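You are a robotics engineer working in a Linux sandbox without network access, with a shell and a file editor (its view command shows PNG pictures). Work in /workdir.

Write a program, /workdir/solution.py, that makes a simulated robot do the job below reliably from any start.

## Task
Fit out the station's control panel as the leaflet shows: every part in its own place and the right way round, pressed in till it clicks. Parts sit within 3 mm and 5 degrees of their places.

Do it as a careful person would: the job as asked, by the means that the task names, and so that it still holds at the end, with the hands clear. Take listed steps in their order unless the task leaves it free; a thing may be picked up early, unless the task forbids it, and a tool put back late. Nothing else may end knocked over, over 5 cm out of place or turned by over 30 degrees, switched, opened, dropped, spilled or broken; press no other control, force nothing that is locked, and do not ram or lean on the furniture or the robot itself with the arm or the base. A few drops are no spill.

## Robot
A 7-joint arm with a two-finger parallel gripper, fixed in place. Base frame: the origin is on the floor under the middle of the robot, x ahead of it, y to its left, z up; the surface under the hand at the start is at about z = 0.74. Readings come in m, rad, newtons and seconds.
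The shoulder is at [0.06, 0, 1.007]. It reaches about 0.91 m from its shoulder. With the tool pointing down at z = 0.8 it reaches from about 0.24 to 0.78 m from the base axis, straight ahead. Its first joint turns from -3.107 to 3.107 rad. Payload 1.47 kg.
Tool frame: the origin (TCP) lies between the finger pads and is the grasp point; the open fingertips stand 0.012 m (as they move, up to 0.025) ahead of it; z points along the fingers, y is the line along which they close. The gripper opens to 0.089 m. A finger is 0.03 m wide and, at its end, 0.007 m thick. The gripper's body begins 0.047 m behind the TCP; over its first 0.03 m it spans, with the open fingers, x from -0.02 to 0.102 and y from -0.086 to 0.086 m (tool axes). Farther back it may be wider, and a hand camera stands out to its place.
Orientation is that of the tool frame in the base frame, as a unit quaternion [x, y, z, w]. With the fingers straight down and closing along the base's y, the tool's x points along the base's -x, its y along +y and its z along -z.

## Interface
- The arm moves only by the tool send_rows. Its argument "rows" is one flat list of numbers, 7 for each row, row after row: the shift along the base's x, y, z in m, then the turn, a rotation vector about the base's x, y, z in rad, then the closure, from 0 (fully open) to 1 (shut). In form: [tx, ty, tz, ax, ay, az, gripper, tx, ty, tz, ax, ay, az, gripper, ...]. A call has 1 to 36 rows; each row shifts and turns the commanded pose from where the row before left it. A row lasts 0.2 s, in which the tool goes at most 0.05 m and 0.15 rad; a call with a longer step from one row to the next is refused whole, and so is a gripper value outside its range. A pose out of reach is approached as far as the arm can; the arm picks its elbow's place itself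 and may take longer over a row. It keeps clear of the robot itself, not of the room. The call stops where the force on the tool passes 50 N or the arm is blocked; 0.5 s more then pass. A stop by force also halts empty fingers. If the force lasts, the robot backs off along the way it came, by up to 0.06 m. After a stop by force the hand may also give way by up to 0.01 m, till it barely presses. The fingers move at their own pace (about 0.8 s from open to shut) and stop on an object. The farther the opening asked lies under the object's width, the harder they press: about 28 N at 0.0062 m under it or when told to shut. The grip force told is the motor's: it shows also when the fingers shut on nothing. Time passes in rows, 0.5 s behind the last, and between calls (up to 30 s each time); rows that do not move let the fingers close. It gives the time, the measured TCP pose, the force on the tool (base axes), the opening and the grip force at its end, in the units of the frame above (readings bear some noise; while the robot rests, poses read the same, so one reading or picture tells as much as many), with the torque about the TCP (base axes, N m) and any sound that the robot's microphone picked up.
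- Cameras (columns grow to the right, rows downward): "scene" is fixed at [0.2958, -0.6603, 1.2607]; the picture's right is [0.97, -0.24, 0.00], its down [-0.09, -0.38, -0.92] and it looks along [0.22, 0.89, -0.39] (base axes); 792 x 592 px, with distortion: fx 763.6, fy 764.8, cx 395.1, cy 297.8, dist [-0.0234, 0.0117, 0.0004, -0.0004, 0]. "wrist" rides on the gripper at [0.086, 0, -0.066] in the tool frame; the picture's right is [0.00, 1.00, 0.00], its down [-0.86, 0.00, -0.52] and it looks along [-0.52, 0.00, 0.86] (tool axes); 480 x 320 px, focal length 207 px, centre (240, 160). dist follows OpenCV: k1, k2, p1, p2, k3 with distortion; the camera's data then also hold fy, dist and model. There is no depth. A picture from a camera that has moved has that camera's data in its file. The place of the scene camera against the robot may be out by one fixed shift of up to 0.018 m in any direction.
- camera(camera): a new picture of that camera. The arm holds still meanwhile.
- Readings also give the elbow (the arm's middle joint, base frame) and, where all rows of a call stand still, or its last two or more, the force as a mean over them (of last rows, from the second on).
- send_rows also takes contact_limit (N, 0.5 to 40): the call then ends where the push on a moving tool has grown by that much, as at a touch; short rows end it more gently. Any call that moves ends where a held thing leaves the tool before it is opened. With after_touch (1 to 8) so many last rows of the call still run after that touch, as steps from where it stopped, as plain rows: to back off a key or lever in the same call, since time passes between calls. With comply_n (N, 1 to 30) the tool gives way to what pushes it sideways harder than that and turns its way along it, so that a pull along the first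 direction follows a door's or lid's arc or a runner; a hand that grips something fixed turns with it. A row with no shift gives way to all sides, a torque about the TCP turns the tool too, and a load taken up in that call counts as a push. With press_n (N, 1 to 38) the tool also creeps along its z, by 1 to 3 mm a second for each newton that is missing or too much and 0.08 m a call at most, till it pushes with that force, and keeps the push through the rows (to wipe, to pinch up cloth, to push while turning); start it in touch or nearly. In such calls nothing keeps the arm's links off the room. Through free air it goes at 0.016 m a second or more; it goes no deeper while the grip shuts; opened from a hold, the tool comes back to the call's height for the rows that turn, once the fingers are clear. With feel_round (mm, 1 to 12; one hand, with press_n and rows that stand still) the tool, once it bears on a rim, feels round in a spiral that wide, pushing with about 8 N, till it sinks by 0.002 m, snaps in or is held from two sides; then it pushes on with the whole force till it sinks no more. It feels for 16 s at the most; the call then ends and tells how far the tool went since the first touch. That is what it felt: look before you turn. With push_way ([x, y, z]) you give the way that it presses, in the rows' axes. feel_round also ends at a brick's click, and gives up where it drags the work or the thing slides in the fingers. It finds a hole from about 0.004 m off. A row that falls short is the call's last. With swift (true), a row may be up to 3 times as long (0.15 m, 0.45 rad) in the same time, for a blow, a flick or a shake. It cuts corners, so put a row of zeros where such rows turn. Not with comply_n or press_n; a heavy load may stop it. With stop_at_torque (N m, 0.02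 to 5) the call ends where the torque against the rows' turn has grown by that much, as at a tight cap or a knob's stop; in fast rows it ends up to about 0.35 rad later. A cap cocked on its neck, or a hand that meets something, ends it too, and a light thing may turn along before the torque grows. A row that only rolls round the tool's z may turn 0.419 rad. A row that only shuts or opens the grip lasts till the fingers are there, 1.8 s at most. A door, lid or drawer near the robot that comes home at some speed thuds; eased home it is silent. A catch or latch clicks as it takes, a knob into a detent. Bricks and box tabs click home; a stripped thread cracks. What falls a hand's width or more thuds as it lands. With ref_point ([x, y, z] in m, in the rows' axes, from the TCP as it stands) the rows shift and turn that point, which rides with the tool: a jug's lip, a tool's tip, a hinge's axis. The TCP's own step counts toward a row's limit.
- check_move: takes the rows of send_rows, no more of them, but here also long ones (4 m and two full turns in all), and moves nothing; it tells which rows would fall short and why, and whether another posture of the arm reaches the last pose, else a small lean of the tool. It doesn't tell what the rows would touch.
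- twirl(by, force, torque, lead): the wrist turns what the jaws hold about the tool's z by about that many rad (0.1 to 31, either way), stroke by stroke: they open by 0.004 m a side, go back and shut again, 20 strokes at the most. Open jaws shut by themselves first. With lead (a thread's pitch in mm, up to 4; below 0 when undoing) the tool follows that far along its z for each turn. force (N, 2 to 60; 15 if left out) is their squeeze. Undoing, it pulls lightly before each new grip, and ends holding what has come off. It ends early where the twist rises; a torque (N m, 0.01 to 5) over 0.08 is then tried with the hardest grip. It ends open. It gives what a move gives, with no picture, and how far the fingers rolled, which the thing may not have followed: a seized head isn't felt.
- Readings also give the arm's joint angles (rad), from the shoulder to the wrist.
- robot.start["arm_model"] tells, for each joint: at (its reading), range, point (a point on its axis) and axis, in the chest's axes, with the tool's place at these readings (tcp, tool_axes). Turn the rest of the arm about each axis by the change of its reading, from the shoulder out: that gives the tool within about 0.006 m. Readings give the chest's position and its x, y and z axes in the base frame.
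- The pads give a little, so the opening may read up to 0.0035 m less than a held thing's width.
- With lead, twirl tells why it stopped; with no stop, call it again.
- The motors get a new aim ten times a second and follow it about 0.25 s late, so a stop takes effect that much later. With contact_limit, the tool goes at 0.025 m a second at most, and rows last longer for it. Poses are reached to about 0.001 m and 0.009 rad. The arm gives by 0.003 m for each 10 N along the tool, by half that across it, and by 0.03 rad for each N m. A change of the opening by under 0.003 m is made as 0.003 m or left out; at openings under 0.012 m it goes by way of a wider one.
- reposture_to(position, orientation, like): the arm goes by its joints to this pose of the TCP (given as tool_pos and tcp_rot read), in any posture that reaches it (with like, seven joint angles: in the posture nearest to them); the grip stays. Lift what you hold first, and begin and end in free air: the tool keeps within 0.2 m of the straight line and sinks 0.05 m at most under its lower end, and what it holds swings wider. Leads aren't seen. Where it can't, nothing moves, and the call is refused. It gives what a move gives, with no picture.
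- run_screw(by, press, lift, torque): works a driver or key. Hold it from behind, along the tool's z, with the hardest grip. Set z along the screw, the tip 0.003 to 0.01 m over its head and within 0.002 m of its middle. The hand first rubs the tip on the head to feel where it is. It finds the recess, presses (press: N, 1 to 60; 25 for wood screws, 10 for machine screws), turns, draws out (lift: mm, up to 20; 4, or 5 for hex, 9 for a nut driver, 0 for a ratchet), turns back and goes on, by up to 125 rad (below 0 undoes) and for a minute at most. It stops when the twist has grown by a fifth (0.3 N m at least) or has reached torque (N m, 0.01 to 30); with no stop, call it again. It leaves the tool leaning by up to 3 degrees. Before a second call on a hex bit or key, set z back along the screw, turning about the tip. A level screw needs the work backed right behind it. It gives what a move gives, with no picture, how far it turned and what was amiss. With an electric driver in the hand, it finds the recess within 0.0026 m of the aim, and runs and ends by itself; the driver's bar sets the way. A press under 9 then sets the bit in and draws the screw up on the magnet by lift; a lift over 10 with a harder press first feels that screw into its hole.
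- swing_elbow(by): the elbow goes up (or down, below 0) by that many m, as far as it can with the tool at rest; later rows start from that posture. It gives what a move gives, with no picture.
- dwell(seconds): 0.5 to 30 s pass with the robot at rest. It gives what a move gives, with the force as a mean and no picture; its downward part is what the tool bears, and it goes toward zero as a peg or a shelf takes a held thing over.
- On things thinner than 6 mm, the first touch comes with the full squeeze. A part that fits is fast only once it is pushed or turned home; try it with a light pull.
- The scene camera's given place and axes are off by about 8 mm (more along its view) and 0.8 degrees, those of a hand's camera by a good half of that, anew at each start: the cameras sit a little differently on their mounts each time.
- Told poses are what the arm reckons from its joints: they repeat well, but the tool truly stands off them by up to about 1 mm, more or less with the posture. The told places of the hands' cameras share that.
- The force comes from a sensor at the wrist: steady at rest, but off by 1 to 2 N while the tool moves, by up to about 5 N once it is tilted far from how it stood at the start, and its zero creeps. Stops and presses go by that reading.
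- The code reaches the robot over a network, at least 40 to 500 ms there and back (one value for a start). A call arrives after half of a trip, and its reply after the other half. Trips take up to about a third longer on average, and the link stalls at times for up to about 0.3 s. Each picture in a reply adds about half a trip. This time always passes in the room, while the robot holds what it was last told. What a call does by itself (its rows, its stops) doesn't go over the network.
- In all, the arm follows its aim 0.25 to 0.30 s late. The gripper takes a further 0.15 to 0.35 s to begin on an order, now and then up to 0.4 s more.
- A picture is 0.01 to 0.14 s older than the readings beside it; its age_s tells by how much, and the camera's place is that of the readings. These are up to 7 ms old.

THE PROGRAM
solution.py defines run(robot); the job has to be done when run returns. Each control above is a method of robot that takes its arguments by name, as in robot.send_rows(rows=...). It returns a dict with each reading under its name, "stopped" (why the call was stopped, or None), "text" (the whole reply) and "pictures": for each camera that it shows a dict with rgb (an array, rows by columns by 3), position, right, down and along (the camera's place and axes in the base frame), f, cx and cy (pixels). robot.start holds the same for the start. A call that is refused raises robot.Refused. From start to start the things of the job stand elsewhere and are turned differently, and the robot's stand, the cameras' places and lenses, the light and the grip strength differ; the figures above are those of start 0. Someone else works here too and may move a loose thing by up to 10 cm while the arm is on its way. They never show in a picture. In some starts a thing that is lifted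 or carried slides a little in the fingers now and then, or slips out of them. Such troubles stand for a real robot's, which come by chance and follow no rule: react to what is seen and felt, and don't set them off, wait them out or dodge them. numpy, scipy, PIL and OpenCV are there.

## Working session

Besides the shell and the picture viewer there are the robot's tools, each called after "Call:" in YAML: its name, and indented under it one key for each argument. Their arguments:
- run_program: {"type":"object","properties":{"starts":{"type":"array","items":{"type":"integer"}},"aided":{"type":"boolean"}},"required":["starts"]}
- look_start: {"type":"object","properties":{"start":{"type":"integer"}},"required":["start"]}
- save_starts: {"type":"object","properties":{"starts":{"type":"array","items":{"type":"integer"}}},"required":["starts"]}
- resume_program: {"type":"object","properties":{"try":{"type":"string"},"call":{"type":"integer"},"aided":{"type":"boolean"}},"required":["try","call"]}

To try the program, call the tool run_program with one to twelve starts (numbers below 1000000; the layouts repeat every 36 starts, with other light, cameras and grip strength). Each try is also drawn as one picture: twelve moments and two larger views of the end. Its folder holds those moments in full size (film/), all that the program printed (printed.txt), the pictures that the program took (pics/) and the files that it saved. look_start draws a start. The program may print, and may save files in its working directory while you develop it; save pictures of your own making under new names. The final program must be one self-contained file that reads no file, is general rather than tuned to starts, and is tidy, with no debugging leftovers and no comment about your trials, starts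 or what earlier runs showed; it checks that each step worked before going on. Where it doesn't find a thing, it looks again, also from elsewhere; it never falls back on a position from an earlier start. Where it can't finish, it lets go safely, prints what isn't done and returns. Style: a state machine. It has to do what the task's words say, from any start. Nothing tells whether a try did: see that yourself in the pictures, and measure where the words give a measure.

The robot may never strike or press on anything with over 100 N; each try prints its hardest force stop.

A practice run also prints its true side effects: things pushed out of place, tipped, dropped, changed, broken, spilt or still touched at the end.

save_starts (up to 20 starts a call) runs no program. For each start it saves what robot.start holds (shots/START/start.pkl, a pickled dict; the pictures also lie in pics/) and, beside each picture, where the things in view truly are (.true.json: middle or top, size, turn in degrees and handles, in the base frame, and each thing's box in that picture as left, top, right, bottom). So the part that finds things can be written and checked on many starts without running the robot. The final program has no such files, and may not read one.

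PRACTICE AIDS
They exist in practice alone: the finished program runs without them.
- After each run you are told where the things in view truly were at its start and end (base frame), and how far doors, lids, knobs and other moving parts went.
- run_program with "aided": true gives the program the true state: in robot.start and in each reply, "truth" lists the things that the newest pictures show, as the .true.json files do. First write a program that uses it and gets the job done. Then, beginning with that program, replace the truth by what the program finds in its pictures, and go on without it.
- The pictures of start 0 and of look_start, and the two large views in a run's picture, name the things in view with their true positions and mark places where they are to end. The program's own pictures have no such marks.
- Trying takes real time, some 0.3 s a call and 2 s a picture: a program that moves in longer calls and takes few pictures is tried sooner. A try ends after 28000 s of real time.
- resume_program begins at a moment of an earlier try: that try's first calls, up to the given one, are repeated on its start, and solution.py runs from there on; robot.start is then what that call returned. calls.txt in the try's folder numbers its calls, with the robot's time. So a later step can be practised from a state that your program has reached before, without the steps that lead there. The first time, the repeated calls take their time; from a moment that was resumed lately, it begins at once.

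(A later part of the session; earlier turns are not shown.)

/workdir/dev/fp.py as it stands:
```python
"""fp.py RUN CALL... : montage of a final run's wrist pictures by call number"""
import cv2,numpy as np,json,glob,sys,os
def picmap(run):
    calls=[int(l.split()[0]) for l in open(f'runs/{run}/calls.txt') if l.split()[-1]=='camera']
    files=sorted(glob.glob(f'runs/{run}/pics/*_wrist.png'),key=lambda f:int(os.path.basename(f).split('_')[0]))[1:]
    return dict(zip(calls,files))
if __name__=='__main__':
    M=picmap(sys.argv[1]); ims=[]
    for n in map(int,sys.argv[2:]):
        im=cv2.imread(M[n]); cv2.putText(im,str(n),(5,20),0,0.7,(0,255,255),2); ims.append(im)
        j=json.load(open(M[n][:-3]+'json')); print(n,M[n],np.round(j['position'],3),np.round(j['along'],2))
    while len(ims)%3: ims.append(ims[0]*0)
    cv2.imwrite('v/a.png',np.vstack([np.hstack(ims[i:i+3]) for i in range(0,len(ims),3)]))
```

```bash
cd /workdir; cat src/d_find.py src/g_scene.py
```

```text
# ---------------------------------------------------------------- finding things

LEVEL = (0.02, 0.02, 1e-6, 1e-6, 1e-6, 0.1)
MOUNT_OFFSETS = [(0, 0, z) for z in range(-21, 22, 7)] + list(itertools.product((-7, 7), repeat=3))


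def match_panel(view, shape):
    """Match the panel's top view against a picture at every heading, then fit its edges."""
    cell, height = 0.005, 0.025
    x, y = np.meshgrid(np.arange(-0.17, 0.171, cell), np.arange(-0.12, 0.121, cell))
    reach, which, _ = shape.cast(UP * 5, np.c_[x.ravel(), y.ravel(), np.full(x.size, height - 5)])
    template = PALETTE[np.where(np.isfinite(reach), shape.colour[which], 0)].reshape(*x.shape, 3)
    template = cv2.GaussianBlur(template, (0, 0), 1.0)
    middle = view.onto(view.centre, BENCH_Z + height)
    x, y = np.meshgrid(*[np.arange(-0.55, 0.551, cell)] * 2)
    grid = np.stack([x, y, 0 * x], -1)
    image, best = cv2.GaussianBlur(view.raw, (0, 0), 1.5), (-1.0, None)
    for yaw in np.radians(np.arange(0, 360, 3)):
        T = pose(turn(UP * yaw), middle)
        match = cv2.matchTemplate(sample(image, view.project(carry(T, grid))[0]), template, cv2.TM_CCOEFF_NORMED)
        _, score, _, (column, row) = cv2.minMaxLoc(match)
        if score > best[0]:
            at = grid[row + template.shape[0] // 2, column + template.shape[1] // 2]
            best = score, T @ pose(None, at - UP * height)
    T, _ = fit_edges([view], shape, best[1], LEVEL, (4, 3, 2, 1.5))
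    return T, best[0]


def match_mount(views, shape, T, mount):
    """Fit the panel and the mount from several offsets of the camera, as parallel edges allow false fits."""
    fits = []
    for offset in MOUNT_OFFSETS:
        mount[:] = NOMINAL_MOUNT @ pose(None, np.multiply(offset, MM))
        S, _ = fit_edges(views[:1], shape, T, LEVEL, (4, 3, 2, 1.5))
        fits.append((*fit_mount(views, shape, S, mount, (8, 6, 5, 4, 3, 3)), mount.copy()))
    T, share, mount[:] = max(fits, key=lambda fit: fit[1])
    return T, share


def weigh(views, shape, T, shifts=np.zeros((1, 3)), n=16):
    """The evidence for a shape at a pose, moved by each of the shifts, and how much of it is seen.

    Both are areas summed over the views, so their ratio runs from -PROOF to PROOF.
    """
    total, seen = np.zeros(len(shifts)), np.full(len(shifts), 1e-9)
    for view in views:
        points, colours, area = shape.seen_from(carry(inverse(T), view.camera[:3, 3]), n)
        if len(points):
            proof, shown = view.evidence(carry(T, points) + shifts[:, None], colours)
            total, seen = total + area * proof.mean(1), seen + area * shown.mean(1)
    return total, seen


def resting(shape, up, yaw, at):
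    """The pose of a shape on the bench with its axis up pointing upward and its middle over at."""
    other = np.roll(np.abs(up), 1)
    R = turn(UP * yaw) @ np.array([other, np.cross(up, other), up])
    return pose(R, np.array([at[0], at[1], BENCH_Z + np.abs(up) @ shape.size / 2]) - R @ shape.middle)


def upper_side(T):
    """The shape's own axis that points most nearly upward."""
    k = np.argmax(np.abs(T[2, :3]))
    return np.eye(3)[k] * np.sign(T[2, k])


def spun(shape, T, rotvec):
    return nudged(T, np.r_[0, 0, 0, rotvec], carry(T, shape.middle))


def level_grid(reach, count):
    line = np.linspace(-reach, reach, count)
    return np.array([(x, y, 0) for x in line for y in line])


def best_of(views, shape, poses, shifts, keep=1, n=16, by_pixels=False):
    """The poses, each at its best shift, that have the most evidence; by_pixels suits unknown heights."""
    found, eyes = [], np.array([view.camera[:3, 3] for view in views])
    for T in poses:
        total = weigh(views, shape, T, shifts, n)[0]
        if by_pixels:
            total /= np.square(carry(T, shape.middle) + shifts[:, None] - eyes).sum((1, 2))
        found.append((total.max(), shifted(T, shifts[total.argmax()])))
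    return [T for _, T in sorted(found, key=lambda f: -f[0])[:keep]]


def climb(views, shape, T, reach, angle, rounds=3):
    """Slide and spin a thing on the bench to where its evidence peaks."""
    for k in range(rounds):
        poses = [spun(shape, T, UP * a * angle / 2 ** k) for a in (0, -1, 1)]
        T = best_of(views, shape, poses, level_grid(reach / 2 ** k, 5), n=26)[0]
    return T


def showing(views, point, count):
    """The views that show a point best."""
    merit = []
    for view in views:
        pixel, depth = view.project(point)
        clear = depth > 0.03 and view.shows(pixel, 8) and not view.blind[int(pixel[1]), int(pixel[0])]
        merit.append(clear / np.linalg.norm(point - view.camera[:3, 3]))
    return [views[i] for i in np.argsort(merit)[::-1][:count] if merit[i] > 0]


def hints(views, colour, points, allowed, spread, count, witnesses=1):
    """Places among the allowed ones of a grid where the views show a colour that nothing known explains."""
    total, seen = np.zeros((2, np.count_nonzero(allowed)))
    for view in views:
        proof, shown = view.evidence(points[allowed], COLOUR_NAMES.index(colour))
        total, seen = total + np.maximum(proof, 0), seen + shown
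    mean = np.zeros(allowed.shape)
    mean[allowed] = total / np.maximum(seen, witnesses)
    mean = ndimage.gaussian_filter(mean, spread, mode='constant')
    peaks = (mean == ndimage.maximum_filter(mean, 5)) & (mean > 0.4)
    return points[peaks][np.argsort(-mean[peaks])[:count]]


def match_leaflet(views, panel):
    """The pose of the leaflet, which leans behind the panel, or None.  Its foot is where paper borders on bench."""
    grid = np.moveaxis(np.mgrid[-0.55:0.55:0.004, -0.2:0.2:0.004, 0:1], 0, -1)[:, :, 0]
    foot, best = np.pad(np.ones((105, 5), np.float32), ((8, 8), (5, 0)), constant_values=-1), (-np.inf, None)
    for yaw in np.radians(np.arange(-40, 41, 1.5)):
        T = panel @ pose(turn(UP * yaw), (0, 0.26, 0.005))
        paper = sum(view.evidence(carry(T, grid), COLOUR_NAMES.index('paper'))[0] for view in views)
        _, score, _, (column, row) = cv2.minMaxLoc(cv2.matchTemplate(np.float32(paper), foot, cv2.TM_CCORR))
        if score > best[0]:
            best = score, T @ pose(None, grid[row + 60, column + 5])
    sheet, slack = leaflet_shape(FILM, 297), (0.01, 0.01, 1e-5, 1e-5, 1e-5, 0.03)
    fits = [fit_edges(views, sheet, best[1] @ pose(turn(-EX * LEAFLET_LEAN), (x, y, 0)), slack, (8, 5, 3, 2))
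            for x, y in itertools.product((0, -0.012, 0.012), repeat=2)]
    T, share = max(fits, key=lambda fit: fit[1])
    note('leaflet', best[0], share, (inverse(panel) @ T)[:3, 3], heading((inverse(panel) @ T)[:3, 0]))
    return T if share > 0.6 else None


ON_BENCH = (0.004, 0.004, 0.0003, 0.002, 0.002, 0.15)
ANYHOW = (0.002, 0.002, 0.002, 0.08, 0.08, 0.08)
ATTITUDES = Rotation.random(600, random_state=0).as_matrix()
HALF_TURNS = np.vstack([np.zeros(3), np.pi * np.eye(3)])


def judge(views, shape, T):
    """The mean evidence over what is seen of a shape, and the evidence for each view."""
    total, seen = weigh(views, shape, T, n=44)
    return float(total[0] / seen[0]), float(total[0] / max(len(views), 1))


Fit = namedtuple('Fit', 'pose match share')
CLEAR_SHARE = 0.72


def fit_part(views, shape, T, blockers, slack):
    T, share = fit_edges(views, shape, T, slack, (4, 2.5, 1.5), blockers)
    return Fit(T, judge(views, shape, T)[0], share)


def settle(views, shape, T, blockers, slack=ON_BENCH):
    """Fit a thing each of the four ways round that fill the same box; in doubt, the given way wins."""
    fits = [fit_part(views, shape, spun(shape, T, T[:3, :3] @ half_turn), blockers, slack) for half_turn in HALF_TURNS]
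    note('   ways', [round(f.share, 2) for f in fits]) if len(views) == 1 and max(f.share for f in fits[1:]) > fits[0].share else None
    return max(fits, key=lambda fit: fit.share + 0.1 * fit.match + 0.05 * (fit is fits[0])
               + 0.04 * (fit.pose[2, :3] @ T[2, :3] > 0))


def convincing(match, share):
    return (match > 1.0 and share > 0.4 and match + 2 * share > 2.3) or (match > 0.3 and share > CLEAR_SHARE)


def looks_dark(views, shape, T):
    """Whether the top of a resting thing is dark.  Its shaded sides can't tell grey from black."""
    points = carry(T, shape.middle) + level_grid(0.012, 5)
    points[:, 2] = carry(T, shape.corners)[..., 2].max()
    return np.median([sample(view.image, view.project(points[None])[0]) for view in views]) < 80


def confirms(fit, T):
    """Whether a fit bears out an expected pose; that takes less than finding a thing anew."""
    distance, angle = gap_between(fit.pose, T)
    return distance < 0.004 and angle < 0.15 and fit.match > -0.7 and fit.share > 0.55


def recognise(views, shape, T, blockers):
    """Settle a thing; where the fit is doubtful, also try it slid about, and spun or rolled by quarter turns."""
    fits, level_axes = [settle(views, shape, T, blockers)], T[:3, :3].T[upper_side(T) == 0]
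    for quarters in [UP * k for k in (0, 2, 1, 3)] + list(level_axes):
        if fits[-1].share > CLEAR_SHARE:
            break
        S = spun(shape, T, quarters * np.pi / 2)
        S = shifted(S, UP * (BENCH_Z - carry(S, shape.corners)[..., 2].min()))
        fits.append(settle(views, shape, climb(views, shape, S, 0.009, 0.15, rounds=4), blockers))
    return max(fits, key=lambda fit: fit.share + 0.15 * min(fit.match - fits[0].match, 0.5) + 0.08 * (fit is fits[0]))


def tumble(views, shape, middle, blockers, possible):
    """Fit a thing that may lie at any height and tilt, with its middle near a point; possible poses come first."""
    cube, turns = np.indices((3, 3, 3)).reshape(3, -1).T - 1.0, np.vstack([np.zeros(3), np.eye(3), -np.eye(3)])

    def improved(T, rotvecs, reach):
        return best_of(views, shape, [spun(shape, T, r) for r in rotvecs], cube * reach, n=24, by_pixels=True)[0]

    poses, fits = [pose(R, middle - R @ shape.middle) for R in ATTITUDES], []
    for T in best_of(views, shape, poses, cube * 0.15 * shape.size.max(), keep=6, n=13, by_pixels=True):
        T = improved(T, HALF_TURNS @ T[:3, :3].T, 0.004)
        for scale in 1, 1, 1, 0.6, 0.4, 0.25:
            T = improved(T, turns * 0.17 * scale, 0.003 * scale)
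        fits.append(fit_part(views, shape, T, blockers, ANYHOW))
    best = max(fits, key=lambda fit: fit.share + 0.15 * fit.match + 0.3 * possible(fit.pose))
    return settle(views, shape, best.pose, blockers, ANYHOW)


def print_uppermost(views, shape, T):
    """A card's pose, turned end for end if the views show its print at the bottom end."""
    band = np.array([[(x, 0, z) for x in np.arange(-8, 8.1, 0.5)] for z in np.arange(4, 11, 0.5)]) * MM
    inks = np.zeros(2)
    for view, k in itertools.product(views, range(2)):
        points = carry(T, shape.middle + band * (1, -1)[k])
        if abs(unit(points[0, 0] - view.camera[:3, 3]) @ T[:3, 1]) > 0.4:
            shade = sample(view.image, view.project(points)[0])[..., 0]
            inks[k] += np.percentile(shade, 75) - np.percentile(shade, 10)
    note('ink', inks)
    return spun(shape, T, T[:3, 1] * np.pi) if inks[1] > 1.3 * inks[0] else T


IN_HAND = (0.0003, 0.0002, 0.002, 0.005, 0.04, 0.005)


def find_slide(view, shape, held):
    """A held thing's new pose in the tool frame if the picture shows that it has slid, else None.

    The farther from the expected pose a fit starts, the more clearly it has to win.
    """
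    T, closing = view.tool @ held, view.tool[:3, 1]
    level = unit(np.cross(closing, UP))
    axes = np.array([level, closing, np.cross(level, closing)]).T

    def fit(S):
        S, share = fit_edges([view], shape, S, IN_HAND, (4, 2.5, 1.5, 1.5), on_bench=False, axes=axes)
        return Fit(S, judge([view], shape, S)[0], share)

    def near(S, reach, angle, count, keep, n):
        poses = [spun(shape, S, closing * a) for a in np.linspace(-angle, angle, count)]
        return best_of([view], shape, poses, level_grid(reach, count) @ axes[:, [0, 2, 1]].T, keep, n, by_pixels=True)

    fits = [(fit(shifted(T, -UP * by)), bonus) for by, bonus in ((0, 0.28), (0.004, 0.18), (0.008, 0.18))]
    if max(found.share for found, _ in fits) < 0.65:
        starts = [shifted(T, -UP * by) for by in np.arange(0.012, 0.55 * shape.size.max(), 0.004)]
        starts += [near(S, 0.003, 0.08, 5, 1, 30)[0] for S in near(T, 0.032, 1.1, 17, 6, 24)]
        fits += [(fit(S), 0) for S in starts]
    (S, _, share), _ = max(fits, key=lambda f: f[0].share + 0.1 * f[0].match + f[1])
    points = Outline(view, shape, S).points
    note('grip?', [round(f[0].share, 2) for f in fits]) if share < 0.48 else None
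    if share < 0.48 or not len(points):
        return None
    moved = np.linalg.norm(view.project(carry(S, points))[0] - view.project(carry(T, points))[0], axis=1).mean()
    note('grip', moved, 1000 * (carry(S, shape.middle) - carry(T, shape.middle)) @ axes, np.degrees(turn_of(S[:3, :3] @ T[:3, :3].T) @ closing), [round(f[0].share, 2) for f in fits], 'SLID' * bool(moved > 2.2))
    return inverse(view.tool) @ S if moved > 2.2 else None


# ---------------------------------------------------------------- the scene

class Part:
    """A part: its seat on the panel or on its host (mm), and how deep it plugs in there.

    A loose part's lie is 'flat' on the bench, 'perched' on or against something, or 'stowed' in its holder.
    A fitted part is shaken if a mishap close by may have loosened it.
    """

    def __init__(self, name, colour, shape, seat, depth, host=None):
        self.name, self.colour, self.shape, self.host = name, colour, shape, host
        self.seat, self.depth = pose(None, np.array(seat) * MM), depth * MM
        self.solid = solids(*shape.bounds)
        self.pose = self.last_seen = self.former_pose = None
        self.lie, self.fitted, self.shaken, self.given_up = 'flat', False, False, False
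        self.setbacks = self.misses = self.alarms = 0

    @property
    def middle(self):
        return carry(self.pose, self.shape.middle)

    @property
    def slack(self):
        return ANYHOW if self.lie == 'perched' else ON_BENCH

    def lose(self):
        self.last_seen, self.former_pose, self.pose = self.middle, self.pose, None

    def give_up(self):
        """Leave the part alone from now on; its last known place stays one to keep clear of."""
        self.given_up = True
        if self.pose is None:
            self.pose = self.former_pose


def leaflet_parts():
    """The parts in the order of the leaflet's steps."""
    modules = [Part(name + ' module', colour, module_shape(width, top, colour, crown), (x, RACK_Y, BAY_FLOOR), 8)
               for (x, width), (name, colour, top, crown) in zip(BAYS, (
                   ('power', 'grey', 56, 'socket'), ('processor', 'coal', 56, 'slot'),
                   ('input', 'green', 56, 'socket'), ('output', 'red', 56, 'socket'),
                   ('analogue', 'blue', 56, 'socket'), ('end', 'white', 36, None)))]
    terminals = [Part(f'terminal block of the {host.name}', colour, terminal_shape(colour), (0, CROWN_Y, 56), 6, host)
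                 for host, colour in zip(modules[:1] + modules[2:5], ('amber', 'green', 'red', 'blue'))]
< truncated lines 305-306 >
... - 7), 7)
              for k, x in enumerate(RELAY_X)]
    fuses = [Part(colour + ' fuse carrier', colour, fuse_shape(colour), (x, RAIL_Y, FUSE_FLOOR), 7)
             for x, colour in zip(FUSE_X, ('purple', 'yellow', 'white'))]
    return modules + terminals + [card] + relays + fuses, card


class Scene:
    """What is known of the bench and the things on it."""

    CELL = 0.006

    def __init__(self, shoulder):
        self.parts, self.card = leaflet_parts()
        self.panel_shape, self.holder_shape = panel_shape(), holder_shape(False)
        self.leaflet_block = leaflet_shape(170, 300)
        self.panel = self.leaflet = self.holder = self.bench = None
        self.gain, self.shunned = np.ones(3), []
        self.shoulder = shoulder * (1, 1, 0) + UP * BENCH_Z
        x, y = np.meshgrid(np.arange(-0.4, 0.95, self.CELL), np.arange(-0.95, 0.95, self.CELL), indexing='ij')
        self.grid = self.shoulder + np.stack([x, y, 0 * x], -1)

    @property
    def loose(self):
        return [part for part in self.parts if not part.fitted and not part.given_up]

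    @property
    def lost(self):
        return [part for part in self.loose if part.pose is None]

    def shake(self, spot):
        """Note a mishap: the fitted parts near it are shaken, of each stack the upper one."""
        hosts = [part.host for part in self.parts if part.fitted]
        for part in self.parts:
            if part.fitted and part not in hosts and np.linalg.norm((part.middle - spot)[:2]) < 0.07:
                part.shaken = True

    def seat_of(self, part, panel=None):
        panel = self.panel if panel is None else panel
        return (self.seat_of(part.host, panel) if part.host else panel) @ part.seat

    def things(self, *without):
        out = [(self.panel_shape, self.panel), (self.holder_shape, self.holder)]
        out += [(part.shape, part.pose) for part in self.parts if part not in without]
        return [(shape, T) for shape, T in out if T is not None]

    def obstacles(self, *without):
        out = [solids(self.shoulder - (0.07, 0.07, 0), self.shoulder + (0.07, 0.07, 0.33))]
        for shape, T in (self.panel_shape, self.panel), (self.holder_shape, self.holder):
            if T is not None:
                out.append(placed(solids(shape.lo[shape.bulky] * (1, 1, 0) - UP * 0.02, shape.hi[shape.bulky]), T))
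        if self.leaflet is None:
            out.append(placed(solids((-0.45, 0.2, 0), (0.45, 0.6, 0.27)), self.panel))
        else:
            out.append(placed(solids(*self.leaflet_block.bounds), self.leaflet))
        out += [placed(part.solid, part.pose) for part in self.parts if part not in without and part.pose is not None]
        return np.vstack(out)

    def assembly(self, part):
        """The panel with what is fitted to it, with the edges round a part's seat only."""
        boxes = list(self.panel_shape.boxes)
        for other in self.parts:
            if other.fitted:
                boxes += moved_boxes(other.shape.boxes, self.seat_of(other, np.eye(4))[:3, 3] / MM)
        return Shape(boxes).keep_edges_near(self.seat_of(part, np.eye(4))[:3, 3], 0.065)

    def height_round(self, part):
        """How far the things round a part's seat stand above that seat."""
        seat, boxes = self.seat_of(part), self.obstacles(part)
        column = placed(solids(part.shape.bounds[0], part.shape.bounds[1] + UP * 0.2), seat)
        near = clearance(boxes[:, None], column) < 0.012
        return (boxes[near, 3, 2] + extent(boxes[near])[:, 2]).max() - seat[2, 3]

    def expect(self, views, *without):
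        for view in views:
            view.expect(self.things(*without))

    def margin_on_bench(self, points):
        """How far inside the bench's edge the points lie."""
        inward = unit(np.roll(self.bench, -1, 0) - self.bench)[:, ::-1] * (-1, 1)
        return (points[..., :2] @ inward.T - np.sum(self.bench * inward, 1)).min(-1)

    def prepare(self, view):
        """Mask what a view can't show of the bench, and balance its colours by the bench."""
        blind = np.zeros((view.height, view.width), np.uint8)
        for outline, _, _ in view.silhouettes(*view.hand):
            cv2.fillConvexPoly(blind, outline, 1)
        if self.leaflet is not None:
            eye, rays = view.camera[:3, 3], view.rays(view.pixels.reshape(-1, 2))
            reach = self.leaflet_block.cast(carry(inverse(self.leaflet), eye), rays @ self.leaflet[:3, :3])[0]
            blind |= (np.isfinite(reach) & (eye[2] + np.minimum(reach, 9) * rays[:, 2] > BENCH_Z)).reshape(blind.shape)
        view.blind = ndimage.binary_dilation(blind, iterations=2)
        ground = view.onto(view.pixels, BENCH_Z)
        if self.bench is None:
            x, y, _ = carry(inverse(self.panel), ground).transpose(2, 0, 1)
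            sure, view.bare = (np.abs(x) < 0.5) & (np.abs(y + 0.03) < 0.14), np.zeros_like(blind)
        else:
            inside = self.margin_on_bench(ground)
            sure, view.bare = inside > 0.01, np.uint8(inside < 0) * np.uint8(COLOUR_NAMES.index('floor'))
        view.expect(self.things())
        sure &= (view.top == 0) & ~view.blind
        if sure.sum() > 4000:
            self.gain = PALETTE[0] / np.median(view.raw[sure], 0)
        view.balance(self.gain)
        return view

    def map_bench(self, views):
        """The bench's outline: the rectangle round the bench-coloured ground that adjoins the panel."""
        votes = np.zeros(self.grid.shape[:2])
        for view in views:
            pixels, depth = view.project(self.grid)
            plain = (COLOUR_TABLE[0, view.code] > BEST_COLOUR[view.code] - 0.5) & (view.image.mean(2) > 75)
            verdict = np.where(view.blind, 0, np.where(plain, 1, -0.5)).astype(np.float32)
            votes += sample(verdict, pixels) * view.shows(pixels) * (depth > 0.02)
        labels, _ = ndimage.label(ndimage.binary_opening(votes > 0, iterations=5))
        close = np.linalg.norm(self.grid - self.panel[:3, 3], axis=2) < 0.25
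        chosen = np.flatnonzero(np.bincount(labels[close])[1:] > 60) + 1
        points = self.grid[np.isin(labels, chosen)][:, :2].astype(np.float32)
        self.bench = cv2.convexHull(cv2.boxPoints(cv2.minAreaRect(points)))[:, 0].astype(float)

    def review(self, views, *without):
        """Forget the places of loose parts which these views show not to be there."""
        for part in self.loose:
            if part.pose is None or part in without or part.alarms > 3:
                continue
            near = [view for view in showing(views, part.middle, 4)
                    if np.linalg.norm(view.camera[:3, 3] - part.middle) < 0.4]
            if near:
                self.expect(near, part)
                total, seen = weigh(near, part.shape, part.pose, n=30)
                doubtful = seen[0] > 0.5 * part.shape.size.prod() / part.shape.size.max() and total[0] < -1.4 * seen[0]
                if doubtful and fit_part(near, part.shape, part.pose, self.things(part), part.slack).share < 0.6:
                    note('missing', part.name, total[0] / seen[0])
                    part.alarms += 1
                    part.lose()

    def refit(self, views, part):
        """Measure a loose part anew.  Tells whether it is still there."""
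        self.expect(views, part)
        blockers = self.things(part)
        if part.lie == 'stowed':
            shape, on_holder = holder_shape(True), pose(None, UP * CARD_FLOOR * MM)
            self.holder, share = fit_edges(views, shape, self.holder, ON_BENCH, (4, 2.5, 1.5), blockers[:1])
            fit = Fit(self.holder @ on_holder, judge(views, part.shape, self.holder @ on_holder)[0], share)
        elif part.lie == 'perched':
            fit = settle(views, part.shape, part.pose, blockers, ANYHOW)
        else:
            fit = recognise(views, part.shape, part.pose, blockers)
        note('refit', part.name, part.lie, gap_between(fit.pose, part.pose), upper_side(fit.pose), fit.match, fit.share)
        if convincing(fit.match, fit.share) or confirms(fit, part.pose):
            self.record(views, part, fit.pose, part.lie)
        else:
            part.lose()
        return part.pose is not None

    def record(self, views, part, T, lie):
        if part is self.card and lie != 'stowed':
            T = print_uppermost(showing(views, carry(T, part.shape.middle), 3), part.shape, T)
        part.pose, part.lie = T, lie

    def likely_places(self, views, shape, colour):
        """Where on the bench the views show a colour that the known things leave unexplained, the clearest first."""
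        self.expect(views)
        points = self.grid + UP * 0.7 * shape.size.min()
        on_panel = np.all(np.abs(carry(inverse(self.panel), points)[..., :2]) < self.panel_shape.size[:2] / 2, -1)
        allowed = ~on_panel & (self.margin_on_bench(points) > -0.012)
        return list(hints(views, colour, points, allowed, shape.size.min() / 4 / self.CELL, 6))

    def hunt(self, views, shape, colour, sides):
        """Resting poses of a shape that explain what is seen at its likely places, the best first."""
        fixed, own = self.obstacles(), solids(*shape.bounds)
        shifts, found = level_grid(0.3 * shape.size.max(), 7), []
        for seed in self.likely_places(views, shape, colour):
            near = showing(views, seed, 3)
            poses = [resting(shape, up, yaw, seed) for up in sides for yaw in np.radians(np.arange(0, 360, 18))]
            for T in best_of(near, shape, poses, shifts, keep=len(sides) + 1, n=12):
                T = climb(near, shape, T, 0.003, 0.15)
                match, weight = judge(near, shape, T)
                if (match > 1.0 and self.margin_on_bench(carry(T, shape.middle)) > -0.005
                        and clearance(placed(own, T[None]), fixed)[0] > -0.005):
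                    found.append((weight, T))
        return [T for _, T in sorted(found, key=lambda f: -f[0])]

    def find_flat(self, views, part, sides):
        """The best convincing fit of a part that rests on the bench with one of these sides up, or None."""
        fits = []
        for T in self.hunt(views, part.shape, part.colour, sides)[:len(sides) + 6]:
            near = showing(views, carry(T, part.shape.middle), 4)
            if near and not any(fit.share > CLEAR_SHARE for fit in fits):
                fit = recognise(near, part.shape, T, self.things())
                note('flat?', part.name, fit.pose[:3, 3], upper_side(fit.pose), fit.match, fit.share)
                gap = clearance(placed(part.solid, fit.pose[None]), self.obstacles())[0]
                mistaken = part.colour == ('grey' if looks_dark(near, part.shape, fit.pose) else 'coal')
                fits += [fit] * bool(convincing(fit.match, fit.share) and gap > -0.004 and not mistaken)
        return max(fits, key=lambda fit: fit.share + 0.1 * (fit is fits[0]), default=None)

    def heights(self, points):
        """How high the known things stand over these points of the bench."""
        eye, out = points.mean((0, 1)) + UP * 50, np.zeros(points.shape[:2])
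        for shape, T in self.things():
            reach = shape.cast(carry(inverse(T), eye), (points - eye).reshape(-1, 3) @ T[:3, :3])[0]
            out = np.maximum(out, 50 * (1 - reach.reshape(out.shape)))
        return out

    def find_perched(self, views, part, spot):
        """The best convincing fit of a part that lies on or against something near a spot, or None."""
        shape, fixed, fits = part.shape, self.obstacles(), []

        def supported(T):
            own = placed(solids(shape.lo[shape.bulky], shape.hi[shape.bulky]), T)
            return -0.005 < min(clearance(own[None], fixed)[0], lowest(own) - BENCH_Z) < 0.007

        space = np.moveaxis(np.mgrid[-0.2:0.2:self.CELL, -0.2:0.2:self.CELL, 0:0.18:self.CELL], 0, -1)
        under, z = self.heights(spot + space[:, :, 0]), space[..., 2]
        round_about = ndimage.maximum_filter(under, 1 + int(shape.size.max() / self.CELL))
        allowed = (z > under[..., None] - self.CELL / 2) & (z < round_about[..., None] + shape.size.max())
        allowed &= self.margin_on_bench(spot + space[:, :, :1]) > 0
        self.expect(views)
        spread = np.median(shape.size) / 4 / self.CELL
        for seed in hints(views, part.colour, spot + space, allowed, spread, 3, witnesses=2):
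            near = showing(views, seed, 4)
            if len(near) > 1 and not any(fit.share > CLEAR_SHARE for fit in fits):
                fit = tumble(near, shape, seed, self.things(), supported)
                note('perched?', part.name, seed, carry(fit.pose, shape.middle), fit.pose[2, :3], fit.match, fit.share, supported(fit.pose))
                fits += [fit] * bool(convincing(fit.match, fit.share) and supported(fit.pose))
        return max(fits, key=lambda fit: fit.share, default=None)

    def locate(self, views, sides, spot=None):
        """Look for the lost parts, the large ones first: with these sides up, or lying anyhow round a spot."""
        for part in sorted(self.lost, key=lambda part: -part.shape.size.max()):
            if part is self.card and (self.find_in_holder(views) or self.holder is None):
                continue
            flat = self.find_flat(views, part, sides)
            if flat:
                may_lean = clearance(placed(part.solid, flat.pose[None]), self.obstacles())[0] < 0.01
                doubtful = flat.share < CLEAR_SHARE or may_lean
                spot_for_it = flat.pose[:3, 3] * (1, 1, 0) + UP * BENCH_Z
            else:
                doubtful, spot_for_it = part.last_seen is not None or part is self.loose[0], spot
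            perched = spot is not None and doubtful and self.find_perched(views, part, spot_for_it)
            if perched and (not flat or perched.share > flat.share + 0.12):
                self.record(views, part, perched.pose, 'perched')
            elif flat:
                self.record(views, part, flat.pose, 'flat')

    def find_in_holder(self, views):
        """Look for the card in its holder, and tell whether it is there."""
        shape, known, self.holder = holder_shape(True), self.holder, None
        for T in self.hunt(views, shape, self.card.colour, (UP,)) if known is None else [known]:
            near = showing(views, T[:3, 3], 4)
            self.expect(near)
            T, share = fit_edges(near, shape, T, ON_BENCH, (3, 2, 1.5), self.things())
            if T[:3, 0] @ self.panel[:3, 0] < 0:
                T = T @ pose(turn(UP * np.pi))
            card = T @ pose(None, UP * CARD_FLOOR * MM)
            note('holder', T[:3, 3], share, judge(near, shape, T), judge(near, self.card.shape, card))
            if convincing(min(judge(near, shape, T)[0], judge(near, self.card.shape, card)[0]), share):
                known, self.card.pose, self.card.lie = T, card, 'stowed'
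                break
        self.holder = known
        return self.card.pose is not None
```

```bash
cd /workdir; cat src/h_plan.py; cat dev/rp.py; cat dev/mkres.py; cat dev/build.py
```

```text
# ---------------------------------------------------------------- planning

HOVER, LIFT, LEAST_ROOM = 0.055, 0.025, 0.2 * MM
WELL_INSIDE, ELBOW_ROOM, SETTING_ROOM = 0.2, 0.1, 0.006
GAPS = ((0.007, 0.6), (0.0035, 0))
LEANS = (0, -10, 10, -20, 20, -27, 27, -35, 35, -50, 50)
SIDES = (UP, EX, -EX, EY, -EY, -UP)
Grasp = namedtuple('Grasp', 'tool width opening hold dip', defaults=[0.0])
Move = namedtuple('Move', 'part grasp place')


def grasps(shape, closing, approaches, leeway=9):
    """Grasps in a part's frame that close along one of its axes, up to about leeway (mm) off its middle.

    hold tells how well the pads cover the part.
    """
    lo, hi = shape.lo[0], shape.hi[0]
    centre, width = np.where(closing, shape.middle, (lo + hi) / 2), np.abs(closing) @ shape.size
    face = (lo + hi) / 2 + (hi - lo) * ((np.indices((9, 9, 9)).reshape(3, -1).T + 0.5) / 9 - 0.5)
    face_area = np.prod((hi - lo)[closing == 0])
    tips = MM * np.array([(side, 0, depth) for side in range(-leeway, leeway + 1, 3)
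                          for depth in np.arange(-leeway - 1.5, 11, 1.5)])
    out = []
    for approach, across in itertools.product(approaches, (closing, -closing)):
        R = np.array([np.cross(across, approach), across, approach]).T
        x, _, z = ((face - centre) @ R - tips[:, None]).transpose(2, 0, 1)
        covered = np.sqrt(face_area * np.mean((np.abs(x) < 0.014) & (z < 0) & (z > -0.036), 1))
        inside = tips[:, 2] - ((shape.corners - centre) @ approach).min()
        for tip, size in zip(tips[inside < 0.04], covered[inside < 0.04]):
            if size > 0.008:
                tool = pose(R, centre + R @ tip - approach * fingertip_reach(width))
                hold = 2 * min(size / 0.024, 1) - abs(tip[0]) / 0.03
                out += [Grasp(tool, width, width + 2 * gap, hold + bonus) for gap, bonus in GAPS]
    return out


def pinches(shape, up, closing, approaches):
    """Grasps of a card by its edges: from just over it, the fingertips dip till they touch what it lies on."""
    width, face, out = np.abs(closing) @ shape.size, EY * np.sign(up[1]), []
    for approach, across in itertools.product(approaches, (closing, -closing)):
        R = np.array([np.cross(across, approach), across, approach]).T
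        tilt = R[:, 0] @ face
        to_corner = -0.0155 * np.sign(tilt) * R[:, 0] * (abs(tilt) > 0.1)
        corner = shape.middle + 0.6 * to_corner * (1, 0, 1) + face * (shape.size[1] / 2 + MM)
        tool = pose(R, corner - to_corner - approach * fingertip_reach(width))
        out += [Grasp(tool, width, width + 2 * gap, bonus - abs(tilt), shape.size[1] + 2 * MM) for gap, bonus in GAPS]
    return out


def pokes(shape):
    """Poses of the shut hand in a part's frame, with one fingertip on about the middle of its top."""
    height = shape.bounds[1, 2] + fingertip_reach(0)
    return [Grasp(pose(pointing_down(yaw), (x * MM, 3.5 * MM, height)), 0, 0, -abs(x) / 10)
            for yaw in (0, np.pi) for x in (0, -3, 3, 6)]


def leaning_grasps(shape, up, closing, toward, degrees, leeway=9):
    """Grasps that come from the part's upper side, leaning by so many degrees toward another side."""
    approaches = [-up * np.cos(a) - toward * np.sin(a) for a in np.radians(degrees)]
    if shape.size[1] < 0.005 and abs(up[1]) > 0.7:
        return pinches(shape, up, closing, approaches)
    return grasps(shape, closing, approaches, leeway)


def turning_grasps(shape, up, goal):
    """Grasps with which a part's side goal can be brought to the top."""
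    return leaning_grasps(shape, up, np.cross(up, goal), goal, (30, 35, 45, 55, 60))


def shifting_grasps(shape, up, leeway):
    """Grasps from above of a part that has this direction of its own pointing upward."""
    out = []
    for closing in np.eye(3)[np.abs(up) < 0.72]:
        top = unit(up - closing * (up @ closing))
        out += leaning_grasps(shape, top, closing, np.cross(top, closing), LEANS, leeway)
    return out


def withdrawn(tools, by):
    """Tool poses raised by so much in the plane of their finger pads."""
    closing = tools[..., :3, 1]
    return shifted(tools, by * unit(UP - closing * closing[..., 2:]))


def above_bench(candidates, T, housing_room=0.0):
    """The grasps that keep the hand off the bench with the part at this pose."""
    tools = T @ np.array([grasp.tool for grasp in candidates])
    kinds, keep = np.array([grasp.opening for grasp in candidates]), np.zeros(len(candidates), bool)
    for opening in np.unique(kinds):
        same = kinds == opening
        boxes = placed(hand_solids(opening, candidates[np.argmax(same)].width), tools[same])
        keep[same] = lowest(boxes) > BENCH_Z + 2 * MM
        keep[same] &= lowest(boxes[:, :len(body_boxes())]) > BENCH_Z + housing_room
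    return list(itertools.compress(candidates, keep))


def settable(shape, candidates, up):
    """The grasps with which there is room enough to set a part on the bench with this side up."""
    return candidates and above_bench(candidates, resting(shape, up, 0, (0, 0)), SETTING_ROOM + 0.5 * MM)


class Planner:
    """Chooses grasps, and places on the bench."""

    def __init__(self, arm, scene):
        self.arm, self.scene, self.dice = arm, scene, np.random.default_rng(0)

    def comfort(self, candidates, tools, obstacles, least_room):
        """How good it is to come down to each tool pose with its grasp: -inf without reach or room."""
        postures, reached = self.arm.solve(tools)
        reached &= self.arm.solve(withdrawn(tools, HOVER))[1]
        kinds, room = np.array([grasp.opening for grasp in candidates]), np.full(len(tools), -1.0)
        for opening in np.unique(kinds[reached]):
            same = reached & (kinds == opening)
            boxes = with_arm(self.arm, postures[same], hand_solids(opening, candidates[np.argmax(same)].width))
            room[same] = np.minimum(clearance(boxes, obstacles), lowest(boxes[:, :len(body_boxes())]) - BENCH_Z)
        return np.where(room > least_room, 2 * np.minimum(room / 0.01, 1) - strain(postures), -np.inf)

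    def ranked(self, part, candidates, poses, least_room):
        """The grasps that work with the part at each of the poses, the best first."""
        obstacles = self.scene.obstacles(part)
        for T in poses:
            candidates = candidates and above_bench(candidates, T)
        if not candidates:
            return []
        tools = np.array([grasp.tool for grasp in candidates])
        merit = np.array([grasp.hold for grasp in candidates])
        for T in poses:
            merit += self.comfort(candidates, T @ tools, obstacles, least_room) / len(poses)
        return [candidates[i] for i in np.argsort(-merit) if np.isfinite(merit[i])]

    def works(self, part, grasp, T, least_room=LEAST_ROOM):
        """Whether there is reach and room for a grasp with the part at this pose."""
        return bool(self.ranked(part, [grasp], [shifted(T, UP * MM)], least_room))

    def plugging_grasps(self, part):
        """Grasps from above, rather with the camera on the side where the panel is still empty."""
        return [grasp._replace(hold=grasp.hold + grasp.tool[0, 0]) for grasp in grasps(part.shape, EY, [-UP])]

    def next_grasps(self, part, up):
        """A few grasps, one of which has to work for a part to get on from resting with this side up."""
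        if up @ UP > 0:
            return self.ranked(part, self.plugging_grasps(part), [self.scene.seat_of(part)], MM)[:1]
        goal = EY if up @ UP < 0 else UP
        found = turning_grasps(part.shape, up, goal)
        for side in up, goal:
            found = settable(part.shape, found, side)
        kinds = {tuple(grasp.tool[:3, :3].ravel()): grasp for grasp in sorted(found, key=lambda grasp: grasp.hold)}
        return list(kinds.values())

    def free_spots(self, part, near):
        """Spots with room round them, well inside the bench, in easy reach and not far from a point."""
        scene = self.scene
        points = scene.grid[::4, ::4].reshape(-1, 3)
        points = points[scene.margin_on_bench(points) > 0.045]
        for spot in scene.shunned[-4:]:
            points = points[np.linalg.norm((points - spot)[:, :2], axis=1) > ELBOW_ROOM]
        radius = np.linalg.norm(points - scene.shoulder, axis=1)
        boxes = scene.obstacles(part)
        local = np.einsum('bij,nbj->nbi', boxes[:, :3], points[:, None] + UP * 0.01 - boxes[:, 3])
        free = np.linalg.norm(np.maximum(np.abs(local) - boxes[:, 4], 0), axis=2).min(1)
        merit = np.minimum(free, 0.09) - 0.12 * np.linalg.norm(points - near, axis=1)
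        merit += 0.3 * np.minimum(scene.margin_on_bench(points), WELL_INSIDE)
        merit[free < np.linalg.norm(part.shape.size) / 2] = -np.inf
        order = np.argsort(-merit)[:np.isfinite(merit).sum()]
        rings = [order[(radius[order] > low) & (radius[order] <= low + 0.09)][:9] for low in (0.33, 0.42, 0.51, 0.6)]
        return list(points[np.concatenate(rings)])

    def place_for(self, part, grasp, up, near, least_room, drop=0.0):
        """Where to set a part down, held so and with this side up, so that it can be taken on from there.

        After setbacks the choice varies, so as not to come back to the same place for ever.
        """
        spots = self.free_spots(part, near)
        if not spots:
            return None
        obstacles, yaws = self.scene.obstacles(part), np.radians(np.arange(0, 360, 15))
        poses = np.array([resting(part.shape, up, yaw, at) for at in spots for yaw in yaws])
        merit = self.comfort([grasp] * len(poses), shifted(poses, UP * drop) @ grasp.tool, obstacles, least_room)
        poses, merit = poses[np.isfinite(merit)], merit[np.isfinite(merit)]
        if not len(poses):
            return None
        onward = [self.comfort([other] * len(poses), poses @ other.tool, obstacles, least_room)
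                  for other in self.next_grasps(part, up)]
        merit += np.max(onward or 0, 0) - 2 * np.linalg.norm(poses[:, :3, 3] - near, axis=1)
        merit += 12 * np.minimum(self.scene.margin_on_bench(poses[:, :3, 3]), WELL_INSIDE)
        merit += self.dice.normal(0, 0.1 * np.clip(part.setbacks - 2, 0, 2), len(merit))
        return shifted(poses[np.argmax(merit)], UP * drop) if np.isfinite(merit.max()) else None

    def any_place(self, part, grasp, near):
        """Where to set a part down however it is held: upright if possible, and from as low as possible."""
        for drop in 0, 0.002, 0.005, 0.01, 0.02:
            for up in SIDES:
                if above_bench([grasp], shifted(resting(part.shape, up, 0, (0, 0)), UP * drop)):
                    place = self.place_for(part, grasp, up, near, 2 * MM, drop)
                    if place is not None:
                        return place
        return None

    def setting_down(self, part, candidates, up, least_room):
        tried = set()
        for grasp in self.ranked(part, settable(part.shape, candidates, up), [part.pose], least_room):
            kind = tuple(grasp.tool[:3, :3].ravel())
            if kind not in tried:
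                tried.add(kind)
                place = self.place_for(part, grasp, up, part.middle, SETTING_ROOM)
                if place is not None:
                    return Move(part, grasp, place)
        return None

    def progress(self, part, least_room):
        """A move that plugs the part in (its place is None) or brings it a quarter turn nearer to upright."""
        up = upper_side(part.pose)
        if up @ UP > 0:
            found = self.ranked(part, self.plugging_grasps(part), [part.pose, self.scene.seat_of(part)], least_room)
            return Move(part, found[0], None) if found else None
        for goal in (EY, -EY, EX, -EX) if up @ UP < 0 else (UP,):
            move = self.setting_down(part, turning_grasps(part.shape, up, goal), goal, least_room)
            if move:
                return move
        return None

    def shifting(self, part, least_room):
        """A move that takes a part to a free spot as it lies; a perched one may end with any side up."""
        up = part.pose[2, :3] if part.lie == 'perched' else upper_side(part.pose)
        candidates = shifting_grasps(part.shape, up, 9 if least_room > 2 * MM else 21)
        for goal in sorted(SIDES, key=lambda side: -side @ up)[:5 if part.lie == 'perched' else 1]:
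            move = self.setting_down(part, candidates, goal, least_room)
            if move:
                return move
        return None

    def own_move(self, part, least_room):
        ways = {'flat': (self.progress, self.shifting), 'perched': (self.shifting,), 'stowed': (self.progress,)}
        return next(filter(None, (way(part, least_room) for way in ways[part.lie])), None)

    def clearing(self, part):
        """A move that takes a close neighbour away from a part."""
        others = [other for other in self.scene.loose if other is not part and other.pose is not None
                  and other.lie != 'stowed' and np.linalg.norm(other.middle - part.middle) < 0.9 * ELBOW_ROOM]
        others.sort(key=lambda other: np.linalg.norm(other.middle - part.middle))
        self.scene.shunned.append(part.middle)
        return next(filter(None, (self.shifting(other, 2 * MM) for other in others)), None)

    def pressing(self):
        """A move that presses on a shaken part, if there is one with room for the hand."""
        moves = (Move(part, grasp, None) for part in self.scene.parts if part.shaken
                 for grasp in self.ranked(part, pokes(part.shape), [part.pose], 2 * MM))
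        return next(moves, None)

    def next_move(self, part):
        """The next move for a part's sake, with as much room round the hand as can be had; at worst it brushes by."""
        return (self.own_move(part, 3 * MM) or self.own_move(part, 1.2 * MM) or self.clearing(part)
                or self.own_move(part, LEAST_ROOM) or self.own_move(part, -1.2 * MM))
"""offline replay of a final run's first pictures"""
from dv import *
from fp import picmap
from t62 import light,upto
def load(f,mount):
    j=json.load(open(f[:-3]+'json')); j['rgb']=cv2.imread(f)[...,::-1]
    R=np.array([j['right'],j['down'],j['along']]).T; u,_,vt=np.linalg.svd(R)
    return View(j,pose(u@vt,j['position'])@inverse(NOMINAL_MOUNT),FULL_OPENING,mount)
def replay(run,like):
    st=next(records(like))[2]; job=Job(FakeRobot(st)); M=picmap(run); it=iter(M.values())
    job.travel=job.rise=lambda *a:None; job.hand.reposture=lambda *a:True
    job.hand.picture=lambda:load(next(it),job.hand.mount)
    s=job.find_panel
    while s.__name__!='choose': s=s()
    return job,M
"""mkres.py RUN CALL NFITTED STOP PICS... : dev build that resumes a final run, its state rebuilt from pictures"""
from rp import *
import dv,base64,build
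_W=open('dev/wrap.py').read(); exec(_W[_W.index('def _snap'):_W.index('def _restore')])
dv.note=lambda *a:None
run,call,k,stop=sys.argv[1],*map(int,sys.argv[2:5])
job,M=replay(run,'032_start109'); s=job.scene; upto(job,k)
st=pickle.load(open(f'shots/{run.split("start")[1]}/start.pkl','rb')); st={a:b for a,b in st.items() if a!='pictures'}
V=[s.prepare(load(M[int(c)],job.hand.mount)) for c in sys.argv[5:]]
s.review(V); part=s.parts[k]
if part.pose is not None: part.lose()
s.locate(V,ALL_SIDES,part.last_seen*(1,1,0)+UP*BENCH_Z)
for p in s.loose: print(p.name,p.lie,p.pose is not None and p.middle); p.last_seen=None
part.lose()
if os.environ.get('SHAKE'): s.shake(np.array(eval(os.environ['SHAKE'])))
for a in 'travel','rise': delattr(job,a)
d=_snap(job); d['reply']=None
res=base64.b64encode(pickle.dumps(dict(d,state='search',start=st))).decode()
w=open('dev/wrap.py').read().replace("    if snap: _restore(job,snap)","    if snap: snap['reply']=robot.start; snap['aim']=pose(Rotation.from_quat(robot.start['tcp_rot']).as_matrix(),robot.start['tool_pos']); _restore(job,snap)")
open('solution.py','w').write(build.src+f'\n_DROPS={{}}; _CHANCE=1; _SEED=0; _FIRST={call}; _STOP={stop}; _RESUME={res!r}\n'+w)
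"""build.py dev [stop] | resume RUN CALL [STATE] [stop] | final"""
import sys,glob,re,pickle,base64
src=''.join(open(f).read() for f in sorted(glob.glob('/workdir/src/*.py')))
def records(run):
    f=open(f"/workdir/runs/{run}/log.pkl",'rb')
    while True:
        try: yield pickle.load(f)
        except Exception: return
if __name__=='__main__':
    mode=sys.argv[1]
    if mode=='final':
        src=re.sub(r'(?m)^ *(note|mark)\(.*\n','',src).replace(' as trouble:',':')
    else:
        first,res,stop=0,None,0
        if mode=='resume':
            R=list(records(sys.argv[2])); first=int(sys.argv[3])
            st=[r for r in R if r[0]=='state' and r[1]==first and (len(sys.argv)<5 or sys.argv[4] in('-',r[2]))][0]
            res=base64.b64encode(pickle.dumps(dict(st[3],state=st[2],start=R[0][2]))).decode()
            if len(sys.argv)>5: stop=int(sys.argv[5])
        elif len(sys.argv)>2: stop=int(sys.argv[2])
        import os; drops={int(a[:-1]):a[-1] for a in os.environ.get('DROPS','').split()}
        src+=f'\n_DROPS={drops}; _CHANCE={os.environ.get("CHANCE",1)}; _SEED={os.environ.get("SEED",0)}; _FIRST={first}; _STOP={stop}; _RESUME={res!r}\n'+open('/workdir/dev/wrap.py').read()
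    compile(src,'s','exec'); open('/workdir/solution.py','w').write(src)
```

```bash
cd /workdir; cat > dev/t90.py <<'E'
import cv2,numpy as np,sys
from fp import picmap
run=sys.argv[1]; M=picmap(run); ims=[]
x0,y0,x1,y1=map(int,sys.argv[2].split(','))
for n in map(int,sys.argv[3:]):
    im=cv2.imread(M[n])[y0:y1,x0:x1]; im=cv2.resize(im,None,fx=4,fy=4,interpolation=cv2.INTER_CUBIC)
    cv2.putText(im,str(n),(5,20),0,0.7,(0,255,255),2); ims.append(im)
cv2.imwrite('v/a.png',np.hstack(ims))
E
rm -f v/a.png; python dev/t90.py 050_start165 205,90,275,220 362 377 394 399 401; grep camera runs/050_start165/calls.txt | awk '$1>400 && $1<760{printf "%s ",$1}'; grep camera runs/050_start164/calls.txt | awk '$1>330 && $1<460{printf "%s ",$1}'
```

```text
401 412 414 425 427 429 440 442 453 455 466 468 479 481 492 494 505 507 518 520 531 533 544 546 557 559 570 572 583 585 596 598 609 611 622 624 635 637 648 650 661 663 674 676 687 689 700 702 704 715 721 726 733 738 740 749 751 756 335 337 344 346 351 357 362 364 372 374 379 385 390 397 403 405 413 415 420 426 431 433 441 443 448 450 457 459 
```

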